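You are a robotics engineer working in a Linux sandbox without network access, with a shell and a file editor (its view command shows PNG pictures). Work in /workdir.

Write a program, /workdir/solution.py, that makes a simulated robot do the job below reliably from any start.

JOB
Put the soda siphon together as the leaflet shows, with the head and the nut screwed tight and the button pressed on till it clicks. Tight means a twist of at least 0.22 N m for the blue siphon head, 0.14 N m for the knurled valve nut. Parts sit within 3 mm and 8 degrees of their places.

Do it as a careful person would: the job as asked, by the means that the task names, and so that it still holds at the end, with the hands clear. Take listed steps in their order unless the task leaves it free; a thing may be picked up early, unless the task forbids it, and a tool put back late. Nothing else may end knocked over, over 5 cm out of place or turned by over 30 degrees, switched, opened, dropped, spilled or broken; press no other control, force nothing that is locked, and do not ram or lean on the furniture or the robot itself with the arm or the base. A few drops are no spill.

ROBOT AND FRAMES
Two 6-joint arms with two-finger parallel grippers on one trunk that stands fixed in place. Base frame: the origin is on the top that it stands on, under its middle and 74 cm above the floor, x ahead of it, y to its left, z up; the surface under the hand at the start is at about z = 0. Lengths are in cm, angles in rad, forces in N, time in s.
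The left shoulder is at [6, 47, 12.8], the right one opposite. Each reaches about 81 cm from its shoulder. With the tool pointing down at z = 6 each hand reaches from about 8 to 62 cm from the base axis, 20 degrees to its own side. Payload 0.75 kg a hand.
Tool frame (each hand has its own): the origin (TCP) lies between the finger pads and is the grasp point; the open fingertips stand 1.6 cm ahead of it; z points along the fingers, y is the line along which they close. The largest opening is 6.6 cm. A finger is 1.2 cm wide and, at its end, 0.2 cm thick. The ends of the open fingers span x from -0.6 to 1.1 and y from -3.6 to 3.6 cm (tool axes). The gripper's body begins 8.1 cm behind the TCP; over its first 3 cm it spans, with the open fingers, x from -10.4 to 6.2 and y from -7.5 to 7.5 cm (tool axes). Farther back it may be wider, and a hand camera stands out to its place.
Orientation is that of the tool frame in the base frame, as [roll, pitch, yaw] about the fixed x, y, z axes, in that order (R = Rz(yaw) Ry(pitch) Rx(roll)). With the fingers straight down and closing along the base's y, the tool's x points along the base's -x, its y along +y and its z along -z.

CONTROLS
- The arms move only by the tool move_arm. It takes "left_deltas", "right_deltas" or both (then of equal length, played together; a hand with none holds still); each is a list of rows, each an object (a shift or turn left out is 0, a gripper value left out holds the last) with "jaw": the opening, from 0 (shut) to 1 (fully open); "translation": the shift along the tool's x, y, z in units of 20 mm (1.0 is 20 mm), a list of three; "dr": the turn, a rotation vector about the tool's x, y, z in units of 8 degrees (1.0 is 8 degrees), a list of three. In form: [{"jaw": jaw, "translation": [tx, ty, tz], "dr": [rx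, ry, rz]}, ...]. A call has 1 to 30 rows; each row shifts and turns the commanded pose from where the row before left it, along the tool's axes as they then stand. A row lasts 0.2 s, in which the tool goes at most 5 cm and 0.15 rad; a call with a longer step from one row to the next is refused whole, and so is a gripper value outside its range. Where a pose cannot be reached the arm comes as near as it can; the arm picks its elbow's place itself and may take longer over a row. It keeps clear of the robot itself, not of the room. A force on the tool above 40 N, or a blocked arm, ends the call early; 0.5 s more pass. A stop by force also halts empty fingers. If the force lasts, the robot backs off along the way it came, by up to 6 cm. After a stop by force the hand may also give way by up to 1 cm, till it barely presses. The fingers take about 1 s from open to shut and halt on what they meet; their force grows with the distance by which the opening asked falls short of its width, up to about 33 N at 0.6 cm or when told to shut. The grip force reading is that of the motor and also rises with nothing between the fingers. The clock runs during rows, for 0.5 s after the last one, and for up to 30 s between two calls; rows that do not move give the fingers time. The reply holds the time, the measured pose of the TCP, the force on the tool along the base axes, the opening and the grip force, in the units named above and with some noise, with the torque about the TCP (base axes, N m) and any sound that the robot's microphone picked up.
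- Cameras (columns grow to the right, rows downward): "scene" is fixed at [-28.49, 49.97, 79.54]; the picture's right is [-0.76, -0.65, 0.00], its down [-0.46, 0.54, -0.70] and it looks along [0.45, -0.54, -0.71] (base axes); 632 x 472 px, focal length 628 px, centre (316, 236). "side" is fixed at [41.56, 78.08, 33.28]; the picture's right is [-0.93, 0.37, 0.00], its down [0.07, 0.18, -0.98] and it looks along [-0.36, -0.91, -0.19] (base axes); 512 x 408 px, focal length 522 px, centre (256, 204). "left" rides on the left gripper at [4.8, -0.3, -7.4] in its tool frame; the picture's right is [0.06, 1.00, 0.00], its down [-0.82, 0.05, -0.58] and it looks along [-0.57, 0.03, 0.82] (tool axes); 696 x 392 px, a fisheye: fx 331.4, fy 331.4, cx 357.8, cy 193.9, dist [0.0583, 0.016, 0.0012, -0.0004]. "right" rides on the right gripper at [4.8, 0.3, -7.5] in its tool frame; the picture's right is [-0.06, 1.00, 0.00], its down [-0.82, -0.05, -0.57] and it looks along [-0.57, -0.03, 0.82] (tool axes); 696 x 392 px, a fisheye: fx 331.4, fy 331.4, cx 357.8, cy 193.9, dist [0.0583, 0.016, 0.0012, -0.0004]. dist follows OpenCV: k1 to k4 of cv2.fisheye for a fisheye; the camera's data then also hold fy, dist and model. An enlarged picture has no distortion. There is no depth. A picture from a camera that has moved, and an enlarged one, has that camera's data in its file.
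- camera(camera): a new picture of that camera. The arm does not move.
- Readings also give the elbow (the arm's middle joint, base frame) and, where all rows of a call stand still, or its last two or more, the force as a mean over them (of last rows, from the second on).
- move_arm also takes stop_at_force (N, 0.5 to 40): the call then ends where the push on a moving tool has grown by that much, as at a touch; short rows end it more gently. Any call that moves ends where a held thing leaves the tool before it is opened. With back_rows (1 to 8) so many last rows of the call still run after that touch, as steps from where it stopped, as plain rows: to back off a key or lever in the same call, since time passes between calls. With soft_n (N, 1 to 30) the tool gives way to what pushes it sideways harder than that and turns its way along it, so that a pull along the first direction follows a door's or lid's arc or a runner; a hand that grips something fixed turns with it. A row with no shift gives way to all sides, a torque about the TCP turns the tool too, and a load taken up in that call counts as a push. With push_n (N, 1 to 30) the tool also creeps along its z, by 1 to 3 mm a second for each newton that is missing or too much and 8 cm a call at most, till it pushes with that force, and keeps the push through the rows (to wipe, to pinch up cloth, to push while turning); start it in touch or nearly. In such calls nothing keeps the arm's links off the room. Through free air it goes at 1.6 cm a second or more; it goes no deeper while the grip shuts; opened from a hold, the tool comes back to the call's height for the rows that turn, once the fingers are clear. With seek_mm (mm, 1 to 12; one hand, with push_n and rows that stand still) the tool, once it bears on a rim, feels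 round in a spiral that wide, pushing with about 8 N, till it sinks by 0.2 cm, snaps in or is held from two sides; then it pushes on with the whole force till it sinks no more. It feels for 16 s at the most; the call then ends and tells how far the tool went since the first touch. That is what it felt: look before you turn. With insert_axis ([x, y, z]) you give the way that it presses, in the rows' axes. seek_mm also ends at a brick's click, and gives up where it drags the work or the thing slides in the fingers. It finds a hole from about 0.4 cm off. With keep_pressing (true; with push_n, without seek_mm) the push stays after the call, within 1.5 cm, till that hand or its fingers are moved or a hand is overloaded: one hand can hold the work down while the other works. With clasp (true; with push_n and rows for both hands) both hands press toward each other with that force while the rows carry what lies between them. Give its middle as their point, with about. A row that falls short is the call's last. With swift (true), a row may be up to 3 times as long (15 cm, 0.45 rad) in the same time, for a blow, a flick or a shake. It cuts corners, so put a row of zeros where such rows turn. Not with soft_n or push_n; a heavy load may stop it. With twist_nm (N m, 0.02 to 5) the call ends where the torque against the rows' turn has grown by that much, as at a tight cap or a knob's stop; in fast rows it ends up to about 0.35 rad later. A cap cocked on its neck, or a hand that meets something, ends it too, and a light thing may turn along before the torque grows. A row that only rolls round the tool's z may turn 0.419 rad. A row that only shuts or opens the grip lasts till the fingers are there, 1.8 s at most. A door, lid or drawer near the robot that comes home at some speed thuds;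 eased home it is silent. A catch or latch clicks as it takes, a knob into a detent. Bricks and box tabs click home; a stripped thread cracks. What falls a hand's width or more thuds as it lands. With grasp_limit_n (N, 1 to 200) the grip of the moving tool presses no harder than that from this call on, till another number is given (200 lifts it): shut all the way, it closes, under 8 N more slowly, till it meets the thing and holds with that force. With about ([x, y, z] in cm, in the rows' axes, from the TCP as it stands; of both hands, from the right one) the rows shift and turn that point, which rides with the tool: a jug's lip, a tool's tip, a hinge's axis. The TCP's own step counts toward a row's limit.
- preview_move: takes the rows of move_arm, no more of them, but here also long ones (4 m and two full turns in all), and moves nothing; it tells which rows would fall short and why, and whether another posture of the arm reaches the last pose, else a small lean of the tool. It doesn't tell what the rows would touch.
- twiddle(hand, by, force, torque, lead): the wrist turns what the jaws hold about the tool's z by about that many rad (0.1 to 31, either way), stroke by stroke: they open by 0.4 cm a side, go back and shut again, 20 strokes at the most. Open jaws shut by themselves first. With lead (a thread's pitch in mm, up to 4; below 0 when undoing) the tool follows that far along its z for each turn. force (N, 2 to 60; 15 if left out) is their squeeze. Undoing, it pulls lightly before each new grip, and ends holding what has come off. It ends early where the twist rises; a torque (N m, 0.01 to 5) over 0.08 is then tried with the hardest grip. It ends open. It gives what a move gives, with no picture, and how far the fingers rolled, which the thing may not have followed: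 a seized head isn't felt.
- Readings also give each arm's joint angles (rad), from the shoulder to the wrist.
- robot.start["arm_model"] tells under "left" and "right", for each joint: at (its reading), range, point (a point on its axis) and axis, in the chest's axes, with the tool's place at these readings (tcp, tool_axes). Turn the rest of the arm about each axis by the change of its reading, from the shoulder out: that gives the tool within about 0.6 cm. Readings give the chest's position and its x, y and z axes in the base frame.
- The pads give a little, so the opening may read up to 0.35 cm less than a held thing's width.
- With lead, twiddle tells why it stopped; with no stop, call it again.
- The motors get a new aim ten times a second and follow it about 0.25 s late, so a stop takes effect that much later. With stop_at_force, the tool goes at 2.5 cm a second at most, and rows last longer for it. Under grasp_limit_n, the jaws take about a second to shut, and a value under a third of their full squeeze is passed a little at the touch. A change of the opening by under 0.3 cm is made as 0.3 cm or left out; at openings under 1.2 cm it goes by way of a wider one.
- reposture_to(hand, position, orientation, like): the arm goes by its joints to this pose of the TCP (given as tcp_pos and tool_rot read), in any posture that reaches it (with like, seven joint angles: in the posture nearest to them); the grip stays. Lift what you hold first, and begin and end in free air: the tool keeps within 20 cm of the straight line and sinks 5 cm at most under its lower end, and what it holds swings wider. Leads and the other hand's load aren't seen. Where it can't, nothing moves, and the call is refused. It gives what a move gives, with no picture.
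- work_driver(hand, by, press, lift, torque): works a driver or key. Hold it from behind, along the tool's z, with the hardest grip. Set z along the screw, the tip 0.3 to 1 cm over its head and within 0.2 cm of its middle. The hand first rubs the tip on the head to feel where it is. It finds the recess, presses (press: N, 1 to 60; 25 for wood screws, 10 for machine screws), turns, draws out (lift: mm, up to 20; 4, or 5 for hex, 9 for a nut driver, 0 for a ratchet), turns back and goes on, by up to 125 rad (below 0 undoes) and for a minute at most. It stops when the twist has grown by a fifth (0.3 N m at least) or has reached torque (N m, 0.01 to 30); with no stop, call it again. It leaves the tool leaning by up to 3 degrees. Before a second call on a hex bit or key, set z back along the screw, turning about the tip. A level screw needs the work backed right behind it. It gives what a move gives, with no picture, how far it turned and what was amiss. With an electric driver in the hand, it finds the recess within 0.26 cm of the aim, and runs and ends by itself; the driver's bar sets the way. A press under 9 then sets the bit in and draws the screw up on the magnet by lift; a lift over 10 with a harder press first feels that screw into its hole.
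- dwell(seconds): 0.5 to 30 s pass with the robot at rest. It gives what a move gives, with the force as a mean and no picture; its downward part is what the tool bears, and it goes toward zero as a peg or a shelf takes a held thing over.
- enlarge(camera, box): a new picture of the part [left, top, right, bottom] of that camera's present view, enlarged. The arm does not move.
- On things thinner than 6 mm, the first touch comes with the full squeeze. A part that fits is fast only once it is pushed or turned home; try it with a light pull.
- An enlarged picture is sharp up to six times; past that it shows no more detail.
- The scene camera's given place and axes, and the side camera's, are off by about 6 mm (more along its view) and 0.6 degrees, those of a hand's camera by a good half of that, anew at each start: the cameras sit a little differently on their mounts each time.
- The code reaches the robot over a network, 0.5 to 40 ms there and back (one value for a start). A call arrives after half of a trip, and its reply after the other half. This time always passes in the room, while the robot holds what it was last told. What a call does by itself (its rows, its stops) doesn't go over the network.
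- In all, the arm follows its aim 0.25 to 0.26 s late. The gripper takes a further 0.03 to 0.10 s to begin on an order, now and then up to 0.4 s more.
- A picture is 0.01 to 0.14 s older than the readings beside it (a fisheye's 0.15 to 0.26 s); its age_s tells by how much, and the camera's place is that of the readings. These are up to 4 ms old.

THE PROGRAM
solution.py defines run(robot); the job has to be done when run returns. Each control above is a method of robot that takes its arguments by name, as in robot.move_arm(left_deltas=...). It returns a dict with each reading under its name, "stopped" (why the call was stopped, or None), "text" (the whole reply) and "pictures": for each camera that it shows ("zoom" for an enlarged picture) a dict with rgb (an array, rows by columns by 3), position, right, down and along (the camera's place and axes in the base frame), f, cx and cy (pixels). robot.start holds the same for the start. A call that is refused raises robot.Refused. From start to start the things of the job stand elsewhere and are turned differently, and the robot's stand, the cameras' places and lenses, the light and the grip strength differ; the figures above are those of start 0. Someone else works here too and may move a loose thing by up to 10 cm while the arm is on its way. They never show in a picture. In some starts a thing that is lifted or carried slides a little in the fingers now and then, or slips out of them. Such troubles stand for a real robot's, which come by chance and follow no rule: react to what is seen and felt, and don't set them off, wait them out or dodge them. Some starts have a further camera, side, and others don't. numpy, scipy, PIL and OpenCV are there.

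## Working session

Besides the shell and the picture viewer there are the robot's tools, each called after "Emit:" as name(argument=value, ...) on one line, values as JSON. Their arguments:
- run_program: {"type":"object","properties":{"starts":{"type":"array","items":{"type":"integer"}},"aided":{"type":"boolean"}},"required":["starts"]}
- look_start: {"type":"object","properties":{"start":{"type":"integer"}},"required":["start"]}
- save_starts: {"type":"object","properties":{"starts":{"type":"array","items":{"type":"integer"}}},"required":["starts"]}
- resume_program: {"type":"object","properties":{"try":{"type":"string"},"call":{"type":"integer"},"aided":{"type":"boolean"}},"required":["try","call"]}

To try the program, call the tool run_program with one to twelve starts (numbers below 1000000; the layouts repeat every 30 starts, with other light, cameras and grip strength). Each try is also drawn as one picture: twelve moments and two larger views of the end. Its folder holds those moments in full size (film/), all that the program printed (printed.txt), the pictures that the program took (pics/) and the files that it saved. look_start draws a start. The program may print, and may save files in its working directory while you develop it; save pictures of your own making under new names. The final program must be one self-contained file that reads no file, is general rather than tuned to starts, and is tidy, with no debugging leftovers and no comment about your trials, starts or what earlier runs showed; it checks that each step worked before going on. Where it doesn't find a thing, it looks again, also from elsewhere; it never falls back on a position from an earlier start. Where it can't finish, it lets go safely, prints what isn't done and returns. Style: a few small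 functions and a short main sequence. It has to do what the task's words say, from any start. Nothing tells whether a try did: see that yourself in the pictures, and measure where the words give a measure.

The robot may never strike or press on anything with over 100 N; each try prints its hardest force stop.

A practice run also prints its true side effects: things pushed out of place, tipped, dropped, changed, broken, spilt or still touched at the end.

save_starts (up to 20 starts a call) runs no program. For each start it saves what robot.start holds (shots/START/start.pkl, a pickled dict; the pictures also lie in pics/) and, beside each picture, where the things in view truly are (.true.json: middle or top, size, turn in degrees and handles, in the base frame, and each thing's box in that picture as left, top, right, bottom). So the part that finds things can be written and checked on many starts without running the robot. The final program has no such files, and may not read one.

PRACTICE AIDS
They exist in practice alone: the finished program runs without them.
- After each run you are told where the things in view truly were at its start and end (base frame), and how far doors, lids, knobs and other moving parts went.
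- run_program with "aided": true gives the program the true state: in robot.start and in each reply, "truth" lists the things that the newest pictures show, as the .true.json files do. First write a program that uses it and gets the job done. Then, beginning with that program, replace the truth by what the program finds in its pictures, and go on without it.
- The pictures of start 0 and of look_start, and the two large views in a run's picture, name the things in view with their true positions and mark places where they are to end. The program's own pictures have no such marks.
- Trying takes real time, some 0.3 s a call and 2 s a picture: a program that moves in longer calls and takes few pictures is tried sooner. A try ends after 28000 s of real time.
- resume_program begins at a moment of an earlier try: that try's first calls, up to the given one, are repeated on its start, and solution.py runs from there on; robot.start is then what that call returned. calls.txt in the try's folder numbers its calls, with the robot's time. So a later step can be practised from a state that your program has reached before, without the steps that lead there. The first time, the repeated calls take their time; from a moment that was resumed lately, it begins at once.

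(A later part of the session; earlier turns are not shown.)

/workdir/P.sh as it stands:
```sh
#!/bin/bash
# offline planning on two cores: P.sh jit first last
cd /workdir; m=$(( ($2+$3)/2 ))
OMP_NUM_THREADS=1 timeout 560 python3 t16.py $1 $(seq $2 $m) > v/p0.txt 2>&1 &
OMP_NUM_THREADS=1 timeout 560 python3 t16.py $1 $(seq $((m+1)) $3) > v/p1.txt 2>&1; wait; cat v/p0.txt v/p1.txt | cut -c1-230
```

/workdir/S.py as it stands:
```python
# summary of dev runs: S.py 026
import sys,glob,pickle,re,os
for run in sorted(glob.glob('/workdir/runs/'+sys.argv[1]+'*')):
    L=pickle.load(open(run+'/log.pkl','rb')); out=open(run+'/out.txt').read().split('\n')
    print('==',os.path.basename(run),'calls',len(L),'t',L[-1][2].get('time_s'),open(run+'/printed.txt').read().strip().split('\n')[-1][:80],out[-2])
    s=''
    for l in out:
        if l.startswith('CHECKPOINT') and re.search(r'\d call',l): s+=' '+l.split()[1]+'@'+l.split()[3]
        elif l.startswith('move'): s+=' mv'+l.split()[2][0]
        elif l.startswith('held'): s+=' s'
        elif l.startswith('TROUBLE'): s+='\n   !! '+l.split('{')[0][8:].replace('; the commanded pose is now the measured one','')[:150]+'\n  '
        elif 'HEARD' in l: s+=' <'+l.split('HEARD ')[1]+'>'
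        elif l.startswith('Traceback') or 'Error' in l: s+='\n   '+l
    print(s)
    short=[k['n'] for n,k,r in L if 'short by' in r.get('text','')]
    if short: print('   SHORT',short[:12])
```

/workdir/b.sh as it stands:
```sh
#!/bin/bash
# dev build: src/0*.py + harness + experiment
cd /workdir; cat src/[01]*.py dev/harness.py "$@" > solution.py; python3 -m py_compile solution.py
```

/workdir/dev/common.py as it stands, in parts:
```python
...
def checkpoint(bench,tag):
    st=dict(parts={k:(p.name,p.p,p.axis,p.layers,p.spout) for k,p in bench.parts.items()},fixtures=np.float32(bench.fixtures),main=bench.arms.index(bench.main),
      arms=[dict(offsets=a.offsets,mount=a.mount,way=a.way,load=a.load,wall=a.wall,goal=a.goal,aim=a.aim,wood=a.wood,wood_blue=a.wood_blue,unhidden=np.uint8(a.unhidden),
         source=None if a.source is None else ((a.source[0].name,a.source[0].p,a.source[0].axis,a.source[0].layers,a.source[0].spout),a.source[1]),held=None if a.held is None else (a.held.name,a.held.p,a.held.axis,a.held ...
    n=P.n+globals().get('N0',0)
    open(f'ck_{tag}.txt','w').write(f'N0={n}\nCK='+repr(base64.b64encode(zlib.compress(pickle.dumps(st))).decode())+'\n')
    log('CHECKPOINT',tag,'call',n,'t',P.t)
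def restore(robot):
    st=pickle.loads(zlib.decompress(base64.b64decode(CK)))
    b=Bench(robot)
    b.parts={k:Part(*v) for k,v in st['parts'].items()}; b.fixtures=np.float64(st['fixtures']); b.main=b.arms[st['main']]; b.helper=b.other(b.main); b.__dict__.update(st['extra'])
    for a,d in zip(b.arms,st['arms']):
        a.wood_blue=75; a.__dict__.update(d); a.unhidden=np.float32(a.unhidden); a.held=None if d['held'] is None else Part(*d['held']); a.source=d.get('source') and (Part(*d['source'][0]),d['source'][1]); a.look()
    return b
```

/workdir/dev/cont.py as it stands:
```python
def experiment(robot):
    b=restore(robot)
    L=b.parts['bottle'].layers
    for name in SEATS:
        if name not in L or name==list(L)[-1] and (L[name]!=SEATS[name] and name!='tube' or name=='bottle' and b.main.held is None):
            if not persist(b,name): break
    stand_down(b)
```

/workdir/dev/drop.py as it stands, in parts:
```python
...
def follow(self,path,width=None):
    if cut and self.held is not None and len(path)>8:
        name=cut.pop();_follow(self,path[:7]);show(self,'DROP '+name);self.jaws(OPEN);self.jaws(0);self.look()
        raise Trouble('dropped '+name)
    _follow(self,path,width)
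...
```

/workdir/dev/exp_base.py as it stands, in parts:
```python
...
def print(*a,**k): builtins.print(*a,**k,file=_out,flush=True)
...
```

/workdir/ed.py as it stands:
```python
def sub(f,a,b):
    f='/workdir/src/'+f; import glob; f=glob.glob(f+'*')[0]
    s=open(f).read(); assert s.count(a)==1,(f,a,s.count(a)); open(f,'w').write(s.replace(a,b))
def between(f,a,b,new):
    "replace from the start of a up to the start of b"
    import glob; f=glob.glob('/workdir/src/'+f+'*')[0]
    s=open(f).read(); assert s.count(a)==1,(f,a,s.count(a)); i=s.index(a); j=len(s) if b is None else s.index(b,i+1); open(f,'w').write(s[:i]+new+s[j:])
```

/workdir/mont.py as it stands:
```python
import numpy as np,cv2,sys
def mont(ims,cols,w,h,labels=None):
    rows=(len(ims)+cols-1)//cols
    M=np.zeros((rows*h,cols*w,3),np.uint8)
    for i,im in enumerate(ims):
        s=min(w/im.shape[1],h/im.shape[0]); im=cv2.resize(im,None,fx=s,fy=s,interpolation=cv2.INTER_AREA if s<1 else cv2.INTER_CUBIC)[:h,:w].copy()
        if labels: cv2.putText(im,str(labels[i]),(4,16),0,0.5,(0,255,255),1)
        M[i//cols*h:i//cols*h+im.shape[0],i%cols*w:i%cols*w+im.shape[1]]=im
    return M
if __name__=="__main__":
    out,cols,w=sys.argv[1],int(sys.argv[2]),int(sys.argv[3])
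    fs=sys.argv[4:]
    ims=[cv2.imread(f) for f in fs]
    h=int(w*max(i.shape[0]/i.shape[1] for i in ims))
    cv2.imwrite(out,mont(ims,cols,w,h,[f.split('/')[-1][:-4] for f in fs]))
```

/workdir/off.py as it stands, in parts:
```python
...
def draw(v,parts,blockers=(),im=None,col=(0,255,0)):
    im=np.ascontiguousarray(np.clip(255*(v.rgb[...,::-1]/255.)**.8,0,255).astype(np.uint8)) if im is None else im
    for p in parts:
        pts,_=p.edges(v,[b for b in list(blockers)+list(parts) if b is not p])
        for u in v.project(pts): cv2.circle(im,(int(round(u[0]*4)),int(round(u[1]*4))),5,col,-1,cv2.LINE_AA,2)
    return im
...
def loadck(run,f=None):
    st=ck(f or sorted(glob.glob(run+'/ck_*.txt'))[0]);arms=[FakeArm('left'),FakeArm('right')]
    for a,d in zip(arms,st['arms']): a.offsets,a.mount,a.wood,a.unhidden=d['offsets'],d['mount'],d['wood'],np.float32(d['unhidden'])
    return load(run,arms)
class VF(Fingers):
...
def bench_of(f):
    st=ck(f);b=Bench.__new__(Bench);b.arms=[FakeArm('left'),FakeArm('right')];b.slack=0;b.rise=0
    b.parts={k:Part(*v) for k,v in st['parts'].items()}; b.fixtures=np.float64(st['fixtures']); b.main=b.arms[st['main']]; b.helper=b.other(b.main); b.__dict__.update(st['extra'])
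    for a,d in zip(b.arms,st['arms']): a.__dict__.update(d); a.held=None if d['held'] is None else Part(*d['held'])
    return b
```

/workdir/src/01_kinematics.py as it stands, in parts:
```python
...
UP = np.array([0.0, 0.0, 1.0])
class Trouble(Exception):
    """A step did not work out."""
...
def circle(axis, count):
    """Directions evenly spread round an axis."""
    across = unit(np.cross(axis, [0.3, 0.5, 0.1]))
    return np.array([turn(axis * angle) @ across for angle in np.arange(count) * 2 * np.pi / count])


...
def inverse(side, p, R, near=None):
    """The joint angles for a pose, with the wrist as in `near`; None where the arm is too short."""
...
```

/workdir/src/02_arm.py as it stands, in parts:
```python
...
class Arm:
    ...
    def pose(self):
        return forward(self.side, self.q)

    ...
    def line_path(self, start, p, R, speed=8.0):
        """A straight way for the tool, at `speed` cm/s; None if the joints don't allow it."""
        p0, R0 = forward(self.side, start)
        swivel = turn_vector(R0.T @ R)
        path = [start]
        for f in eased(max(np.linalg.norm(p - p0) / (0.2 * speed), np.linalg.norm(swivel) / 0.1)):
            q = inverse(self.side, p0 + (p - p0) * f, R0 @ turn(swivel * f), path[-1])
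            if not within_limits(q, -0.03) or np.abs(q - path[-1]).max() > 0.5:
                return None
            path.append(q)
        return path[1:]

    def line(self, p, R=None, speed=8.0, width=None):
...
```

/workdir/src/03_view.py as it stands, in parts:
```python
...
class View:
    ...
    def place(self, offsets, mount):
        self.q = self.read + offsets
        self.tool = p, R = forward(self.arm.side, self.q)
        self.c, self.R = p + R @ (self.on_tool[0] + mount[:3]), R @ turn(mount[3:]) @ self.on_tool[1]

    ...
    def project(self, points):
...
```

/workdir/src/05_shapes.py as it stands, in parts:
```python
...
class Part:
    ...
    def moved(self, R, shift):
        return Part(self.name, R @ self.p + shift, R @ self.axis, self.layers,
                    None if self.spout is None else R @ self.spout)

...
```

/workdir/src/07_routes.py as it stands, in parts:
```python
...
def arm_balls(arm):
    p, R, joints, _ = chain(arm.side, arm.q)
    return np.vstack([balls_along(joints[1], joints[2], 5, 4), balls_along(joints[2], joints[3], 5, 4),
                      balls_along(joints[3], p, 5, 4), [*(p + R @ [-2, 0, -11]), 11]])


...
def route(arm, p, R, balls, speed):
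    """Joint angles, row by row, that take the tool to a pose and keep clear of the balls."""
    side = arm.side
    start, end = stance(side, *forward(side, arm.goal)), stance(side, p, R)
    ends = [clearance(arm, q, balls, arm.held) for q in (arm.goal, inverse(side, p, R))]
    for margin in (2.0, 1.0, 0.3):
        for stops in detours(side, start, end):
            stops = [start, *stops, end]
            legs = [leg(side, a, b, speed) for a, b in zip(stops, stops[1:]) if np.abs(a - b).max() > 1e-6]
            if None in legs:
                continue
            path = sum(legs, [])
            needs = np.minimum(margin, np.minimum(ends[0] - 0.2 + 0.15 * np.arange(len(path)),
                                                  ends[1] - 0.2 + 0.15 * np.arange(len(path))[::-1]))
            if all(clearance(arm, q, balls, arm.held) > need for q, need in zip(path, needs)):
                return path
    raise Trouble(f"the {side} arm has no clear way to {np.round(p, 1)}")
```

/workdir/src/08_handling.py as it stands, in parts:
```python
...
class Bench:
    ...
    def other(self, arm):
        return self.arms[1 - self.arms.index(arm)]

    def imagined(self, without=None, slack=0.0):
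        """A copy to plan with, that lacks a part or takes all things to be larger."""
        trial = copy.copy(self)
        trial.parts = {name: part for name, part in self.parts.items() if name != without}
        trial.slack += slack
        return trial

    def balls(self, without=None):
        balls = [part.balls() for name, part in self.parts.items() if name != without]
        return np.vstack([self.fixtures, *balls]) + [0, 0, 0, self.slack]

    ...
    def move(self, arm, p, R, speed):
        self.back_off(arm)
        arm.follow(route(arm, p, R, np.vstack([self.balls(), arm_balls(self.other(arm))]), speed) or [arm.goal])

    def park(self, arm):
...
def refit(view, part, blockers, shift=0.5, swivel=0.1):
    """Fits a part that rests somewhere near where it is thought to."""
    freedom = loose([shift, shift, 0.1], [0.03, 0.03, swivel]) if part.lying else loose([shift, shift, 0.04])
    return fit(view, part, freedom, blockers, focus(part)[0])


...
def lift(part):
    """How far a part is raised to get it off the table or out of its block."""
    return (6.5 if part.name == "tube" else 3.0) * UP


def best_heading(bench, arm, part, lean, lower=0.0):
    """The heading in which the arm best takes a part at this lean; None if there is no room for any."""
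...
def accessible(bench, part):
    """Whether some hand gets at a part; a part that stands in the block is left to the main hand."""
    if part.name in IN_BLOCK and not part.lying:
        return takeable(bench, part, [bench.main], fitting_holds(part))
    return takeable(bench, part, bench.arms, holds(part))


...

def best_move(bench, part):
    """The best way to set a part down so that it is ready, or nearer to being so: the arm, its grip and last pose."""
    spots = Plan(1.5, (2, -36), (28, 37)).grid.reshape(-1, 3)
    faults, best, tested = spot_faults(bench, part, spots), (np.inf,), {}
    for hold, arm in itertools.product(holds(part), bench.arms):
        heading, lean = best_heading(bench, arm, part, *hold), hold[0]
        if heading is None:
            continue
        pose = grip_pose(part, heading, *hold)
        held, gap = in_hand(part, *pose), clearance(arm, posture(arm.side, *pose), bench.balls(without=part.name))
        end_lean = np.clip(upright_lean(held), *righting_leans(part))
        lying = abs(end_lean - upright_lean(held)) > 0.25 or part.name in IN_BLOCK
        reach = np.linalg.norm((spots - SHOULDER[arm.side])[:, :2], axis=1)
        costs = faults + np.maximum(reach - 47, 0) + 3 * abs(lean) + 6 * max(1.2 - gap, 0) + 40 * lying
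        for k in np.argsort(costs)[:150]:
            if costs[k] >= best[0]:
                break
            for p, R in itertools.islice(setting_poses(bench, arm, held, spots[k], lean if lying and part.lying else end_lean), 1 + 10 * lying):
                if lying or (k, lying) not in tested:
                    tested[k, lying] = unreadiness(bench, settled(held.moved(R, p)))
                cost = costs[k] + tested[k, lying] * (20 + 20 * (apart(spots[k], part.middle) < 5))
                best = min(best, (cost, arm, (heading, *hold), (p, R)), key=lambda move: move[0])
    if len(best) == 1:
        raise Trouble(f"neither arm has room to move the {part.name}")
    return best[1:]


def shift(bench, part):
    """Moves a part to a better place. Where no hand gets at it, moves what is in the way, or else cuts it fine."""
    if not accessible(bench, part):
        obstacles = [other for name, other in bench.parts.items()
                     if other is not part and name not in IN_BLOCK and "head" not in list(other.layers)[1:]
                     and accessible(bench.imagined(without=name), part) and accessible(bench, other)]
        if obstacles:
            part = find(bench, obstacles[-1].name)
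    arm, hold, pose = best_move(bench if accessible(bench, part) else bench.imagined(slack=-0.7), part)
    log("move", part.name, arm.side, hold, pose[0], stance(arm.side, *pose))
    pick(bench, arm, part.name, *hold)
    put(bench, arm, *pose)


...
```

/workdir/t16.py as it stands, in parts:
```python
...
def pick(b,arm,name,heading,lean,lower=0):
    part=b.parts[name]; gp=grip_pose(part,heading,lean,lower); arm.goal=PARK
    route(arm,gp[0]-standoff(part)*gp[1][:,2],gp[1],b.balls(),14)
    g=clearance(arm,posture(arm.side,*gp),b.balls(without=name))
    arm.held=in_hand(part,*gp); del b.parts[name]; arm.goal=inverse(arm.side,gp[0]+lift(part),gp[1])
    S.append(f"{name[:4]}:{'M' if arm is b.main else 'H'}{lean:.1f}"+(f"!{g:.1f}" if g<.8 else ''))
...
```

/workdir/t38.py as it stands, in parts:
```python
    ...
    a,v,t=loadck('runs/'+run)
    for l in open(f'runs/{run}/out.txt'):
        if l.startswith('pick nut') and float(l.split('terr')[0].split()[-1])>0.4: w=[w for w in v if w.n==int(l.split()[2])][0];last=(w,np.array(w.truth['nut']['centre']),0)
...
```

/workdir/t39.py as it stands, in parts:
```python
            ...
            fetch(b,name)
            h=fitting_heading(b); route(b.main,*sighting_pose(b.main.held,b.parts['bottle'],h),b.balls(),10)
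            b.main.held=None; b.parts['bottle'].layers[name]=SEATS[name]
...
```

```bash
cd /workdir && export OMP_NUM_THREADS=1; (timeout 560 python3 t39.py pin block 0 14 > v/p0.txt 2>&1;  timeout 300 python3 t39.py seal lie 0 14 >> v/p0.txt 2>&1) & (timeout 560 python3 t39.py button down 0 14 > v/p1.txt 2>&1; timeout 300 python3 t39.py head lie 0 14 >> v/p1.txt 2>&1); wait; cat v/p0.txt v/p1.txt | cut -c1-200
```

```text
0 drop(20,27) pin:M0.3!-0.3>(0,18)L pin:M0.8 | 6s
1 drop(20,25) pin:M-0.7!-0.1 FAIL the left arm has no clear way to [ 3.  17.9  4.8] | 6s
2 drop(5,-22) pin:M0.0!-0.2>(7,-12)L pin:M0.8 | 3s
3 drop(23,17) pin:M0.0!-0.2>(16,6)L pin:M0.8 | 2s
4 drop(16,16) pin:M0.0!-0.2>(27,16)L pin:M0.8!0.4 | 3s
5 drop(10,-16) pin:M0.0!-0.2>(17,-17)L pin:M0.8 | 3s
6 drop(22,25) pin:M-0.3!0.0>(18,18)L pin:M0.8 | 3s
7 drop(21,26) pin:M0.0!-0.2>(18,18)L pin:M0.8 | 3s
8 drop(21,26) pin:M0.0!-0.2>(18,18)L pin:M0.8 | 3s
9 drop(20,25) pin:M0.0!-0.2>(25,19)L pin:M0.8 | 3s
10 drop(21,17) pin:M0.0!-0.2>(15,10)L pin:M0.8 | 3s
11 drop(21,28) pin:M0.0!-0.2>(27,20)L pin:M0.8 | 4s
12 drop(20,27) pin:M0.0!-0.2>(23,19)L pin:M0.8 | 3s
13 drop(14,-21) pin:M0.0!-0.2>(12,-11)L pin:M0.8 | 2s
14 drop(21,14) pin:M0.0!-0.2>(13,8)L pin:M0.8 | 2s
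0 drop(2,27) seal:M0.0>(2,19)L seal:M0.7>(2,20) seal:M0.0 | 3s
1 drop(30,9) seal:M0.0>(28,7)L seal:H0.7>(12,0) seal:M0.0 | 4s
2 drop(9,-9) bott:M0.0>(23,-21) seal:M0.3>(9,-9)L seal:M0.7>(9,-9) seal:M0.0 | 3s
3 drop(11,-5) seal:M0.7>(13,1) seal:M0.0 | 2s
4 drop(-3,10) seal:M0.7>(1,13) seal:M0.0 | 3s
5 drop(25,-18) bott:M0.0>(27,-30) seal:M0.7>(24,-17)L seal:M0.7>(25,-17) seal:M0.0 | 3s
6 drop(17,2) nut:M0.3>(26,5) seal:H0.7>(14,-0) seal:M0.0 | 2s
7 drop(25,13) seal:M0.0>(25,14)L seal:M0.7>(25,13) seal:M0.0 | 2s
8 drop(36,29) seal:M0.0>(28,17)L seal:M0.7>(27,17) seal:M0.0 | 2s
9 drop(25,17) head:M0.0>(26,5)L seal:M0.7!0.7>(11,3) seal:M0.0 | 5s
10 drop(9,22) seal:M0.7>(11,19) seal:M0.0 | 2s
11 drop(10,28) bott:M0.0>(2,17) seal:M0.0>(15,17)L seal:M0.7>(15,17) seal:M0.0 | 3s
12 drop(2,27) seal:M0.3>(17,2)L seal:H0.7!0.8>(14,0) seal:M0.0 | 3s
13 drop(18,-14) seal:H0.7>(14,0) seal:M0.0 | 2s
14 drop(19,33) seal:M0.3>(27,30)L seal:M0.0>(27,30)L seal:M0.0>(27,30)L seal:M0.0>(27,31)L seal:M0.0>(27,30)L FAIL the seal can't be brought to the main arm | 4s
0 drop(16,-26) butt:H0.8>(18,-2)L butt:M0.7>(2,17) butt:M0.0 | 10s
1 drop(16,-9) butt:H0.8>(18,-2)L butt:M0.8 FAIL the left arm has no clear way to [ 1.4 13.5  4.8] | 13s
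2 drop(25,18) butt:M-0.7>(24,-4)L butt:M0.7>(23,-3) butt:M0.0 | 3s
3 drop(13,-6) butt:M-0.7>(19,1)L butt:H0.7>(15,-0) butt:M0.0 | 4s
4 drop(17,-19) butt:M0.8>(18,2)L butt:H0.7>(14,-0) butt:M0.0 | 5s
5 drop(36,26) butt:H0.8>(18,2)L butt:M0.7>(17,-1) butt:M0.0 | 4s
6 drop(19,-1) butt:M-0.7>(19,2)L butt:H0.7>(14,0) butt:M0.0 | 3s
7 drop(19,-4) butt:M-0.7>(19,2)L butt:H0.7>(14,0) butt:M0.0 | 4s
8 drop(13,5) butt:M-0.7>(19,6)L butt:H0.7>(14,-0) butt:M0.0 | 4s
9 drop(11,-8) butt:M-0.7>(19,2)L butt:H0.7>(14,-0) butt:M0.0 | 3s
10 drop(15,2) butt:M-0.7>(13,7)L butt:M0.7>(12,7) butt:M0.0 | 5s
11 drop(10,2) butt:M-0.7>(19,2)L butt:H0.7>(14,0) butt:M0.0 | 4s
12 drop(18,-10) butt:M-0.7>(19,2)L butt:H0.7>(14,-0) butt:M0.0 | 3s
13 drop(11,-4) butt:M-0.7>(11,-7)L butt:M0.8!0.7>(11,-7) butt:M0.0 | 3s
14 drop(4,-20) butt:H0.8>(18,-2)L butt:M0.7>(17,2) butt:M0.0 | 4s
0 drop(16,-4) head:M0.0>(12,-1)L head:H-0.7>(16,-2) head:M0.0 | 2s
1 drop(1,15) head:M0.0>(5,14)L head:M-0.7>(1,19) head:M0.0 | 4s
2 drop(19,14) head:H-0.7!0.6>(16,1) head:M0.0 | 2s
3 drop(-0,-20) head:H-0.7>(16,-1) head:M0.0 | 2s
4 drop(13,3) head:M0.0>(15,6)L head:H-0.7>(16,-0) head:M0.0 | 3s
5 drop(18,-9) head:M-0.7>(16,-5) head:M0.0 | 2s
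6 drop(29,3) head:M0.0>(25,7)L head:H-0.7>(26,2) head:M0.0 | 2s
7 drop(20,-19) head:M-0.7>(17,2) head:M0.0 | 2s
8 drop(20,1) head:M-0.7>(22,4) head:M0.0 | 2s
9 drop(27,10) head:M0.9!0.7>(24,14) head:M0.0 | 2s
10 drop(16,-24) head:H0.9>(14,-1) head:M0.0 | 3s
11 drop(13,6) nut:M0.6>(20,14) head:M0.0>(13,1)L head:M0.9>(16,2) head:M0.0 | 3s
12 drop(22,12) head:M0.0>(22,11)L head:M0.9>(19,9) head:M0.0 | 2s
13 drop(15,-2) head:M0.0>(13,-3)L head:H-0.7>(16,0) head:M0.0 | 1s
14 drop(23,-7) head:H-0.7>(16,-0) head:M0.0 | 2s
```

```bash
cd /workdir && python3 - <<'E'
from ed import *
sub('07','''    """Joint angles, row by row, that take the tool to a pose and keep clear of the balls."""''','''    """Joint angles, row by row, that take the tool to a pose and keep clear of the balls; None if there are none."""''')
sub('07','''                return path
    raise Trouble(f"the {side} arm has no clear way to {np.round(p, 1)}")''','''                return path or [arm.goal]
    return None''')
sub('08','''        arm.follow(route(arm, p, R, np.vstack([self.balls(), arm_balls(self.other(arm))]), speed) or [arm.goal])
''','''        path = route(arm, p, R, np.vstack([self.balls(), arm_balls(self.other(arm))]), speed)
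        if path is None:
            raise Trouble(f"the {arm.side} arm has no clear way to {np.round(p, 1)}")
        arm.follow(path)
''')
sub('08','''def best_move(bench, part):''','''def passable(bench, arm, held, start, end):
    """Whether there is a way to carry a part from one pose on the table to another."""
    trial = copy.copy(arm)
    trial.held, trial.goal = held, inverse(arm.side, start[0] + 3 * UP, start[1])
    return route(trial, end[0] + lift(held), end[1], bench.balls(without=held.name), 14) is not None


def best_move(bench, part):''')
sub('08','''                best = min(best, (cost, arm, (heading, *hold), (p, R)), key=lambda move: move[0])
''','''                if cost < best[0] and passable(bench, arm, held, pose, (p, R)):
                    best = cost, arm, (heading, *hold), (p, R)
''')
s=open('t16.py').read()
if 'route0' not in s:
    s=s.replace("S=[]\n","S=[]\ndef route0(arm,p,*a):\n    if route(arm,p,*a) is None: raise Trouble(f'no way to {p}')\n").replace("    route(arm,","    route0(arm,").replace("; route(b.main","; route0(b.main").replace("    if route0(","    if route(")
    open('t16.py','w').write(s)
    s=open('t39.py').read().replace("; route(b.main","; route0(b.main"); open('t39.py','w').write(s)
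E
grep -n route t16.py; export OMP_NUM_THREADS=1; (python3 t39.py pin block 0 3;python3 t39.py button down 0 2;) > v/p2.txt 2>&1 ;  cat v/p2.txt;  ./P.sh 0 0 29 | awk '{print $1, $NF, ($0 ~ /FAIL/)}' | tr '\n' ';'
```

```text
33:def route0(arm,p,*a):
34:    if route(arm,p,*a) is None: raise Trouble(f'no way to {p}')
40:    route0(arm,gp[0]-standoff(part)*gp[1][:,2],gp[1],b.balls(),14)
45:    route0(arm,p+lift(arm.held),R,b.balls(),10); part=b.parts[arm.held.name]=settled(arm.held.moved(R,p+RNG.normal(0,.2,3)*[1,1,0])); arm.held=None
55:            h=fitting_heading(b); route0(b.main,*sighting_pose(b.main.held,b.parts['bottle'],h),b.balls(),10)
0 drop(20,27) pin:M0.3!-0.3>(0,18)L pin:M0.8 | 8s
1 drop(20,25) pin:M-0.7!-0.1 FAIL no way to [ 3.01 17.93  4.73] | 15s
2 drop(5,-22) pin:M0.0!-0.2>(7,-12)L pin:M0.8 | 6s
3 drop(23,17) pin:M0.0!-0.2>(16,6)L pin:M0.8 | 3s
0 drop(16,-26) butt:H0.8>(18,-2)L butt:M0.7>(2,17) butt:M0.0 | 17s
1 drop(16,-9) butt:H0.8>(18,-2)L butt:M0.8>(27,3) butt:M0.0 | 28s
2 drop(25,18) butt:M-0.7>(24,-4)L butt:M0.7>(23,-3) butt:M0.0 | 4s
0 5s 0;1 7s 0;2 3s 0;3 3s 0;4 4s 0;5 3s 0;6 2s 0;7 3s 0;8 3s 0;9 4s 0;10 3s 0;11 3s 0;12 3s 0;13 2s 0;14 2s 0;15 2s 0;16 2s 0;17 2s 0;18 2s 0;19 3s 0;20 3s 0;21 2s 0;22 3s 0;23 3s 0;24 2s 0;25 10s 0;26 3s 0;27 5s 0;28 3s 0;29 3s 0;
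```

```bash
cd /workdir && python3 - <<'E'
from ed import *
sub('08','''    """The best way to set a part down so that it is ready, or nearer to being so: the arm, its grip and last pose."""
''','''    """The best way to set a part down so that it is ready, or nearer to being so: the arm, its grip and last pose.
    Where no hand has room to take the part, it cuts that fine."""
    cramped = bench.imagined(slack=0.0 if accessible(bench, part) else -0.7)
''')
sub('08',"heading, lean = best_heading(bench, arm, part, *hold), hold[0]","heading, lean = best_heading(cramped, arm, part, *hold), hold[0]")
sub('08',"best_move(bench if accessible(bench, part) else bench.imagined(slack=-0.7), part)","best_move(bench, part)")
sub('08','"""Moves a part to a better place. Where no hand gets at it, moves what is in the way, or else cuts it fine."""','"""Moves a part to a better place or, where no hand gets at it, what is in the way."""')
E
cat > mk_multi.py <<'E'
# mk_multi.py ckfile... : dev/multi.py resumes whichever checkpoint matches the robot's time
import sys,pickle,os
D={}
for f in sys.argv[1:]:
    d={};exec(open(f).read(),d);run=os.path.dirname(f)
    t=[float(l.split()[-1]) for l in open(run+'/out.txt') if l.startswith('CHECKPOINT '+os.path.basename(f)[3:-4]+' ')][-1]
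    D[t]=(d['N0'],d['CK']);print(run,d['N0'],t)
open('dev/multi.py','w').write('MULTI='+repr(D)+'\n'+open('dev/cont.py').read().replace("    b=restore(robot)","    global N0,CK\n    N0,CK=MULTI[min(MULTI,key=lambda t:abs(t-robot.start['time_s']))]\n    b=restore(robot)"))
E
python3 mk_multi.py runs/031_start95/ck_nut1.txt runs/031_start96/ck_nut1.txt runs/031_start81/ck_pin1.txt runs/031_start97/ck_pin1.txt runs/031_start94/ck_tube1.txt runs/031_start98/ck_tube1.txt; ./b.sh dev/common.py dev/multi.py; python3 t39.py pin block 1 1
```

```text
runs/031_start95 467 747.9
runs/031_start96 467 732.4
runs/031_start81 455 714.4
runs/031_start97 581 944.7
runs/031_start94 115 203.0
runs/031_start98 110 196.0
1 drop(20,25) pin:M0.8!-0.3>(5,16)L pin:M0.8 | 325s
```

Emit:
resume_program(try="runs/031_start94", call=115, aided=true)

```text
start 94: the program ran to its end; ended at 1099 s after 571 calls; force stops 0; side effects: none; picture: runs/032_start94/film.png
truly, at the start (base frame, cm): steel siphon bottle middle [25.4, 13.7, 8.8], turned -96.0 degrees; dip tube middle [16.0, 22.2, 9.2], turned -90.0 degrees; red neck seal middle [3.7, 9.8, 0.5], turned -59.0 degrees; brass valve pin middle [16.0, 15.8, 6.4], turned -90.0 degrees; blue siphon head middle [8.2, -27.7, 1.6], turned 131.0 degrees; knurled valve nut middle [-1.8, -32.0, 0.9], turned 92.0 degrees; red thumb button middle [19.3, -15.8, 0.8], turned 110.0 degrees; leaflet middle [43.5, 5.8, 13.3], turned -88.0 degrees
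truly, at the end (base frame, cm): steel siphon bottle middle [23.8, 27.8, 8.8], turned -109.0 degrees; dip tube middle [23.9, 27.8, 10.3], turned 102.0 degrees; red neck seal middle [23.9, 27.9, 18.3], turned -55.0 degrees; brass valve pin middle [23.8, 27.8, 22.5], turned 8.0 degrees; blue siphon head middle [25.1, 29.0, 19.3], turned 43.0 degrees; knurled valve nut middle [23.8, 27.8, 22.3], turned 69.0 degrees; red thumb button middle [23.8, 27.8, 24.7], turned 180.0 degrees; leaflet middle [43.5, 5.8, 13.3], turned -88.0 degrees
```

Emit:
resume_program(try="runs/031_start95", call=467, aided=true)

```text
start 95: the program ran to its end; ended at 1143 s after 243 calls; force stops 0; side effects: none; picture: runs/033_start95/film.png
truly, at the start (base frame, cm): steel siphon bottle middle [19.3, 28.7, 8.8], turned 120.0 degrees; dip tube middle [9.0, -22.2, 9.2], turned 90.0 degrees; red neck seal middle [21.8, -14.8, 0.5], turned 107.0 degrees; brass valve pin middle [9.0, -15.8, 6.4], turned 90.0 degrees; blue siphon head middle [15.7, -2.3, 1.6], turned 130.0 degrees; knurled valve nut middle [11.7, 6.1, 0.9], turned 12.0 degrees; red thumb button middle [32.6, 25.7, 0.8], turned 175.0 degrees
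truly, at the end (base frame, cm): steel siphon bottle middle [27.5, -26.0, 8.8], turned 74.0 degrees; dip tube middle [27.5, -25.9, 10.3], turned 62.0 degrees; red neck seal middle [27.4, -26.0, 18.3], turned 110.0 degrees; brass valve pin middle [27.6, -26.0, 22.5], turned 93.0 degrees; blue siphon head middle [29.3, -25.7, 19.3], turned 9.0 degrees; knurled valve nut middle [27.5, -26.0, 22.3], turned 64.0 degrees; red thumb button middle [27.6, -26.0, 24.7], turned 111.0 degrees
```

Emit:
resume_program(try="runs/031_start97", call=581, aided=true)

```text
start 97: the program ran to its end; ended at 1132 s after 123 calls; force stops 0; side effects: none; picture: runs/034_start97/film.png
truly, at the start (base frame, cm): steel siphon bottle middle [15.4, 7.6, 8.8], turned -5.0 degrees; dip tube middle [21.0, 32.2, 9.2], turned -90.0 degrees; red neck seal middle [37.7, 24.3, 0.5], turned 114.0 degrees; brass valve pin middle [21.0, 25.8, 6.4], turned -90.0 degrees; blue siphon head middle [25.9, -15.0, 1.6], turned 93.0 degrees; knurled valve nut middle [3.0, -12.9, 0.9], turned 53.0 degrees; red thumb button middle [21.1, -30.7, 0.8], turned -64.0 degrees; leaflet middle [45.1, -1.9, 13.3], turned -86.0 degrees
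truly, at the end (base frame, cm): steel siphon bottle middle [5.5, 17.1, 8.8], turned -35.0 degrees; dip tube middle [5.5, 17.1, 10.3], turned -96.0 degrees; red neck seal middle [5.5, 17.2, 18.3], turned -92.0 degrees; brass valve pin middle [21.0, 14.7, 0.6], turned -11.0 degrees; blue siphon head middle [7.2, 17.8, 19.3], turned 23.0 degrees; knurled valve nut middle [3.0, -12.9, 0.9], turned 53.0 degrees; red thumb button middle [21.1, -30.7, 0.8], turned -64.0 degrees; leaflet middle [45.1, -1.9, 13.3], turned -86.0 degrees
the bottle has been moved
the bottle has been moved
the bottle has been moved
the bottle has been moved
the bottle has been moved
the bottle has been moved
the bottle has been moved
the bottle has been moved
```

```bash
cd /workdir; for r in 032 033 034; do python3 S.py $r | cut -c1-260; done; grep -vE "press|twist|shove" runs/034_start97/out.txt | cut -c1-220 | head -40; ls runs/034_start97/pics | head -30
```

```text
== 032_start94 calls 572 t 1099.2  wall 1056 s cpu 63 s
 bottle0@117 tube0@127 mvl mvl s seal0@231 mvl s head0@308 mvr s pin0@441 s nut0@479 mvr s button0@617 mvr s <snap>
== 033_start95 calls 244 t 1143.2  wall 485 s cpu 25 s
 nut0@469 mvr mvl s button0@632 mvl s <snap>
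== 034_start97 calls 124 t 1132.5 the bottle has been moved wall 243 s cpu 24 s
 pin0@583 mvl s
   !! 55 the bottle has been moved 
   pin1@636 s
   !! 63 the bottle has been moved 
   pin2@644 s
   !! 71 the bottle has been moved 
   pin3@652 s
   !! 79 the bottle has been moved 
   pin4@660 s
   !! 87 the bottle has been moved 
   pin5@668 s
   !! 95 the bottle has been moved 
   pin6@676 s
   !! 103 the bottle has been moved 
   pin7@684 s
   !! 111 the bottle has been moved 
  
CHECKPOINT pin0 call 583 t 944.7
find pin 6 [19.19 28.99  4.  ] [(0.43, 1.6), (0.36, 1.6), (0.36, 1.6)]
find pin 7 [20.39 27.79  4.  ] [(0.43, 1.6), (0.42, 1.6), (0.3, 1.6)]
find pin 8 [14.79 29.39  0.  ] [(0.85, 1.6), (0.84, 1.6), (0.52, 1.6)]
found pin [16.06 29.32  0.61] [-0.99  0.1  -0.  ] 0.85 terr [ 0.42 -0.14  0.  ] tilt 90
move pin left (np.float64(6.179362741226128), -0.35) [21.31 14.01  1.79] [-1.14 36.37  1.79  2.52 -0.35]
pick pin 11 left 6.18 -0.35 [16.05 29.44  0.59] [-0.01  0.12 -0.02] 0.9 terr [ 0.41 -0.02 -0.09] tilt 90
pick pin 14 left 6.18 -0.35 [16.07 29.44  0.57] [ 0.01  0.12 -0.04] 0.88 terr [ 0.43 -0.02 -0.13] tilt 90
[17] at grip p [12.74 29.8   1.83] e [0.01 0.01 0.  ] er [0.12 0.01 0.01] lag [ -3 -23   2  -1   3   1] F [1.7, -6.7, -5.8] M [-0.22, -0.15, 0.13] o 6.61 0.0
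[18] gripped p [12.78 29.92  1.84] e [0.05 0.13 0.01] er [ 0.21 -0.12 -0.03] lag [ -1 -20   0   3   3   1] F [4.8, -6.1, -1.7] M [-0.27, -0.21, 0.08] o 0.46 30.2
[19] lifted p [12.84 29.64  4.89] e [ 0.1  -0.15  0.06] er [-0.34 -0.25 -0.33] lag [  2 -22 -12  -2   8   8] F [0.5, 0.6, -11.5] M [-0.29, -0.19, 0.11] o 0.46 29.4
[25] put p [21.36 13.95  1.77] e [ 0.05 -0.07  0.3 ] er [-0.57 -0.04  0.07] lag [-1  7  0 -7  4  6] F [-0.5, -1.5, 10.4] M [0.06, -0.14, -0.07] o 0.46 30.0
find pin 33 [21.54 14.88  0.  ] [(0.89, 1.6), (0.48, 1.6), (0.38, 0.0)]
found pin [21.83 17.12  0.65] [-0.19 -0.98 -0.01] 0.89 terr [ 0.39 -0.19  0.03] tilt 90
pick pin 37 left 1.38 0.85 [21.81 17.21  0.72] [-0.02  0.09  0.07] 0.88 terr [ 0.36 -0.1   0.12] tilt 90
pick pin 40 left 1.38 0.85 [21.81 17.16  0.71] [-0.02  0.04  0.06] 0.89 terr [ 0.37 -0.15  0.13] tilt 90
[44] at grip p [20.93 12.69  1.93] e [-0.04 -0.1   0.12] er [-0.21 -0.21 -0.19] lag [ 0 -4  1  0  0  2] F [1.6, -9.2, 5.4] M [0.26, 0.06, 0.1] o 6.61 0.2
[45] gripped p [20.8  12.75  1.91] e [-0.17 -0.04  0.1 ] er [ 0.06 -0.31 -0.41] lag [-4 -4 -3  2 -1  0] F [-0.1, -5.2, 8.4] M [0.11, 0.15, 0.13] o 0.49 29.7
[46] lifted p [20.99 12.76  4.77] e [ 0.02 -0.03 -0.05] er [-0.09  0.11  0.39] lag [ -1 -43 -12  -8   7  -6] F [-0.6, 1.7, -7.8] M [-0.37, 0.04, -0.07] o 0.46 29.8
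CHECKPOINT pin_held call 627 t 1017.4
held pin 50 [-2.02 -0.03  4.23] [ 0.65 -0.01 -0.76] was [-2.08  0.03  4.19] [ 0.65 -0.01 -0.76] 0.94 0.98 terr [ 0.23 -0.07  0.24] tilt 1
stack 51 [ 5.88 16.96 -0.01] [ 0.05 -0.06 -0.01] 0.2 terr [ 0.38 -0.14 -0.06] tilt 0 [('head', 16.0, 16.0, 0)] -35.0
find bottle 55 [ 5.83 17.01  0.  ] [(0.55, 0.0)]
found bottle [ 5.82 16.97 -0.03] [0. 0. 1.] 0.55 terr [ 0.32 -0.13 -0.08] tilt 0
TROUBLE 55 the bottle has been moved {'bottle': ([5.5, 17.1, 8.8], 0), 'tube': ([5.5, 17.1, 10.3], 0), 'seal': ([5.5, 17.2, 18.3], 180), 'pin': ([5.6, 18.6, 29.5], 42), 'head': ([7.2, 17.8, 19.3], 0), 'nut': ([3.0, -12.9
CHECKPOINT pin1 call 636 t 1032.7
CHECKPOINT pin_held call 636 t 1032.7
held pin 58 [-2.05 -0.03  4.25] [ 0.65 -0.   -0.76] was [-2.02 -0.03  4.23] [ 0.65 -0.01 -0.76] 0.97 0.98 terr [ 0.28 -0.16  0.23] tilt 1
stack 59 [ 5.81 17.   -0.03] [-0.01  0.03 -0.  ] 0.19 terr [ 0.31 -0.1  -0.08] tilt 0 [('head', 16.0, 16.0, 0)] -35.0
find bottle 63 [ 5.82 16.97  0.  ] [(0.56, 0.0)]
found bottle [ 5.82 16.99 -0.03] [0. 0. 1.] 0.56 terr [ 0.32 -0.11 -0.08] tilt 0
TROUBLE 63 the bottle has been moved {'bottle': ([5.5, 17.1, 8.8], 0), 'tube': ([5.5, 17.1, 10.3], 0), 'seal': ([5.5, 17.2, 18.3], 180), 'pin': ([5.5, 18.6, 29.5], 42), 'head': ([7.2, 17.8, 19.3], 0), 'nut': ([3.0, -12.9
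CHECKPOINT pin2 call 644 t 1043.4
CHECKPOINT pin_held call 644 t 1043.4
held pin 66 [-2.06 -0.03  4.27] [ 0.65 -0.   -0.76] was [-2.05 -0.03  4.25] [ 0.65 -0.   -0.76] 0.98 0.98 terr [ 0.27 -0.07  0.13] tilt 1
stack 67 [ 5.81 17.02 -0.03] [-0.02  0.02 -0.  ] 0.21 terr [ 0.31 -0.08 -0.08] tilt 0 [('head', 16.0, 16.0, 0)] -35.0
find bottle 71 [ 5.82 16.99  0.  ] [(0.56, 0.0)]
found bottle [ 5.82 16.98 -0.03] [0. 0. 1.] 0.56 terr [ 0.32 -0.12 -0.08] tilt 0
TROUBLE 71 the bottle has been moved {'bottle': ([5.5, 17.1, 8.8], 0), 'tube': ([5.5, 17.1, 10.3], 0), 'seal': ([5.5, 17.2, 18.3], 180), 'pin': ([5.5, 18.6, 29.5], 42), 'head': ([7.2, 17.8, 19.3], 0), 'nut': ([3.0, -12.9
CHECKPOINT pin3 call 652 t 1054.1
636_left.json
636_left.png
637_right.json
637_right.png
640_left.json
640_left.png
641_zoom.json
641_zoom.png
642_zoom.json
642_zoom.png
643_zoom.json
643_zoom.png
646_zoom.json
646_zoom.png
649_zoom.json
649_zoom.png
668_left.json
668_left.png
669_zoom.json
669_zoom.png
673_zoom.json
673_zoom.png
676_zoom.json
676_zoom.png
686_zoom.json
686_zoom.png
687_zoom.json
687_zoom.png
690_left.json
690_left.png
```

```bash
cd /workdir && python3 mont.py v/a.png 2 560 runs/034_start97/pics/686_zoom.png runs/034_start97/pics/687_zoom.png
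```

```text
(no output)
```

View /workdir/v/a.png

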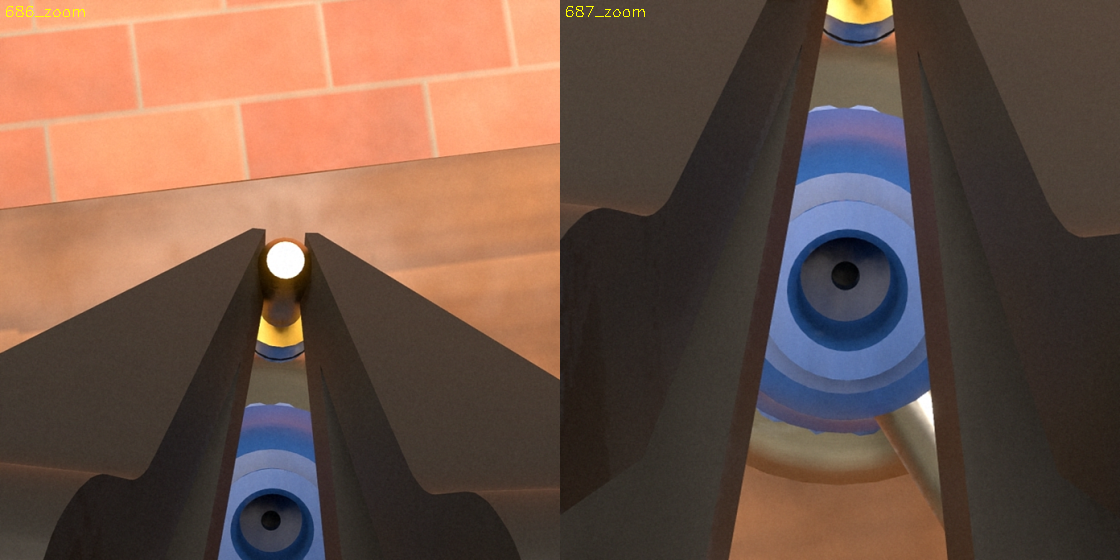

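```bash
cd /workdir && cat > t41.py <<'E'
exec(open('off.py').read())
arms,views,truth=loadck('runs/034_start97','runs/034_start97/ck_pin_held.txt')
b=bench_of('runs/034_start97/ck_pin_held.txt')
v=[v for v in views if v.n==51][0]
st=b.parts['bottle']; held=b.main.held.moved(*v.tool[::-1]); F=VF(v)
s=refit(v,st,[F,held]); print(s.p,s.quality,v.opening,v.on_tool[0])
im=draw(v,[s],[F,held]); cv2.imwrite('v/a0.png',im)
# inner finger faces: draw grid of x,z at y=+-opening/2
im=draw(v,[]);p,R=v.tool
for z in np.arange(-5,2,1.):
  for sgn in(-1,1):
    for x in (-0.6-0.15*(1.6-z),1.1+0.15*(1.6-z)):
      u=v.project(p+R@[x,sgn*v.opening/2,z]); cv2.circle(im,tuple(np.int32(u)),3,(0,255,0) if x>0 else (0,0,255),-1); cv2.putText(im,'%d'%z,tuple(np.int32(u)),0,.5,(255,255,255))
cv2.imwrite('v/a1.png',im); mont('v/a.png',2,600,['v/a0.png','v/a1.png'])
E
python3 t41.py; cat mont.py
```

```text
[ 5.89 16.97 -0.04] 0.17952385657352515 0.46 [ 4.85 -0.4  -7.37]
import numpy as np,cv2,sys
def mont(ims,cols,w,h,labels=None):
    rows=(len(ims)+cols-1)//cols
    M=np.zeros((rows*h,cols*w,3),np.uint8)
    for i,im in enumerate(ims):
        s=min(w/im.shape[1],h/im.shape[0]); im=cv2.resize(im,None,fx=s,fy=s,interpolation=cv2.INTER_AREA if s<1 else cv2.INTER_CUBIC)[:h,:w].copy()
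        if labels: cv2.putText(im,str(labels[i]),(4,16),0,0.5,(0,255,255),1)
        M[i//cols*h:i//cols*h+im.shape[0],i%cols*w:i%cols*w+im.shape[1]]=im
    return M
if __name__=="__main__":
    out,cols,w=sys.argv[1],int(sys.argv[2]),int(sys.argv[3])
    fs=sys.argv[4:]
    ims=[cv2.imread(f) for f in fs]
    h=int(w*max(i.shape[0]/i.shape[1] for i in ims))
    cv2.imwrite(out,mont(ims,cols,w,h,[f.split('/')[-1][:-4] for f in fs]))Traceback (most recent call last):
  File "/workdir/t41.py", line 14, in <module>
    cv2.imwrite('v/a1.png',im); mont('v/a.png',2,600,['v/a0.png','v/a1.png'])
                                ~~~~^^^^^^^^^^^^^^^^^^^^^^^^^^^^^^^^^^^^^^^^^
  File "/workdir/mont.py", line 4, in mont
    M=np.zeros((rows*h,cols*w,3),np.uint8)
TypeError: 'list' object cannot be interpreted as an integer
```

```bash
cd /workdir && python3 mont.py v/a.png 2 600 v/a0.png v/a1.png
```

```text
(no output)
```

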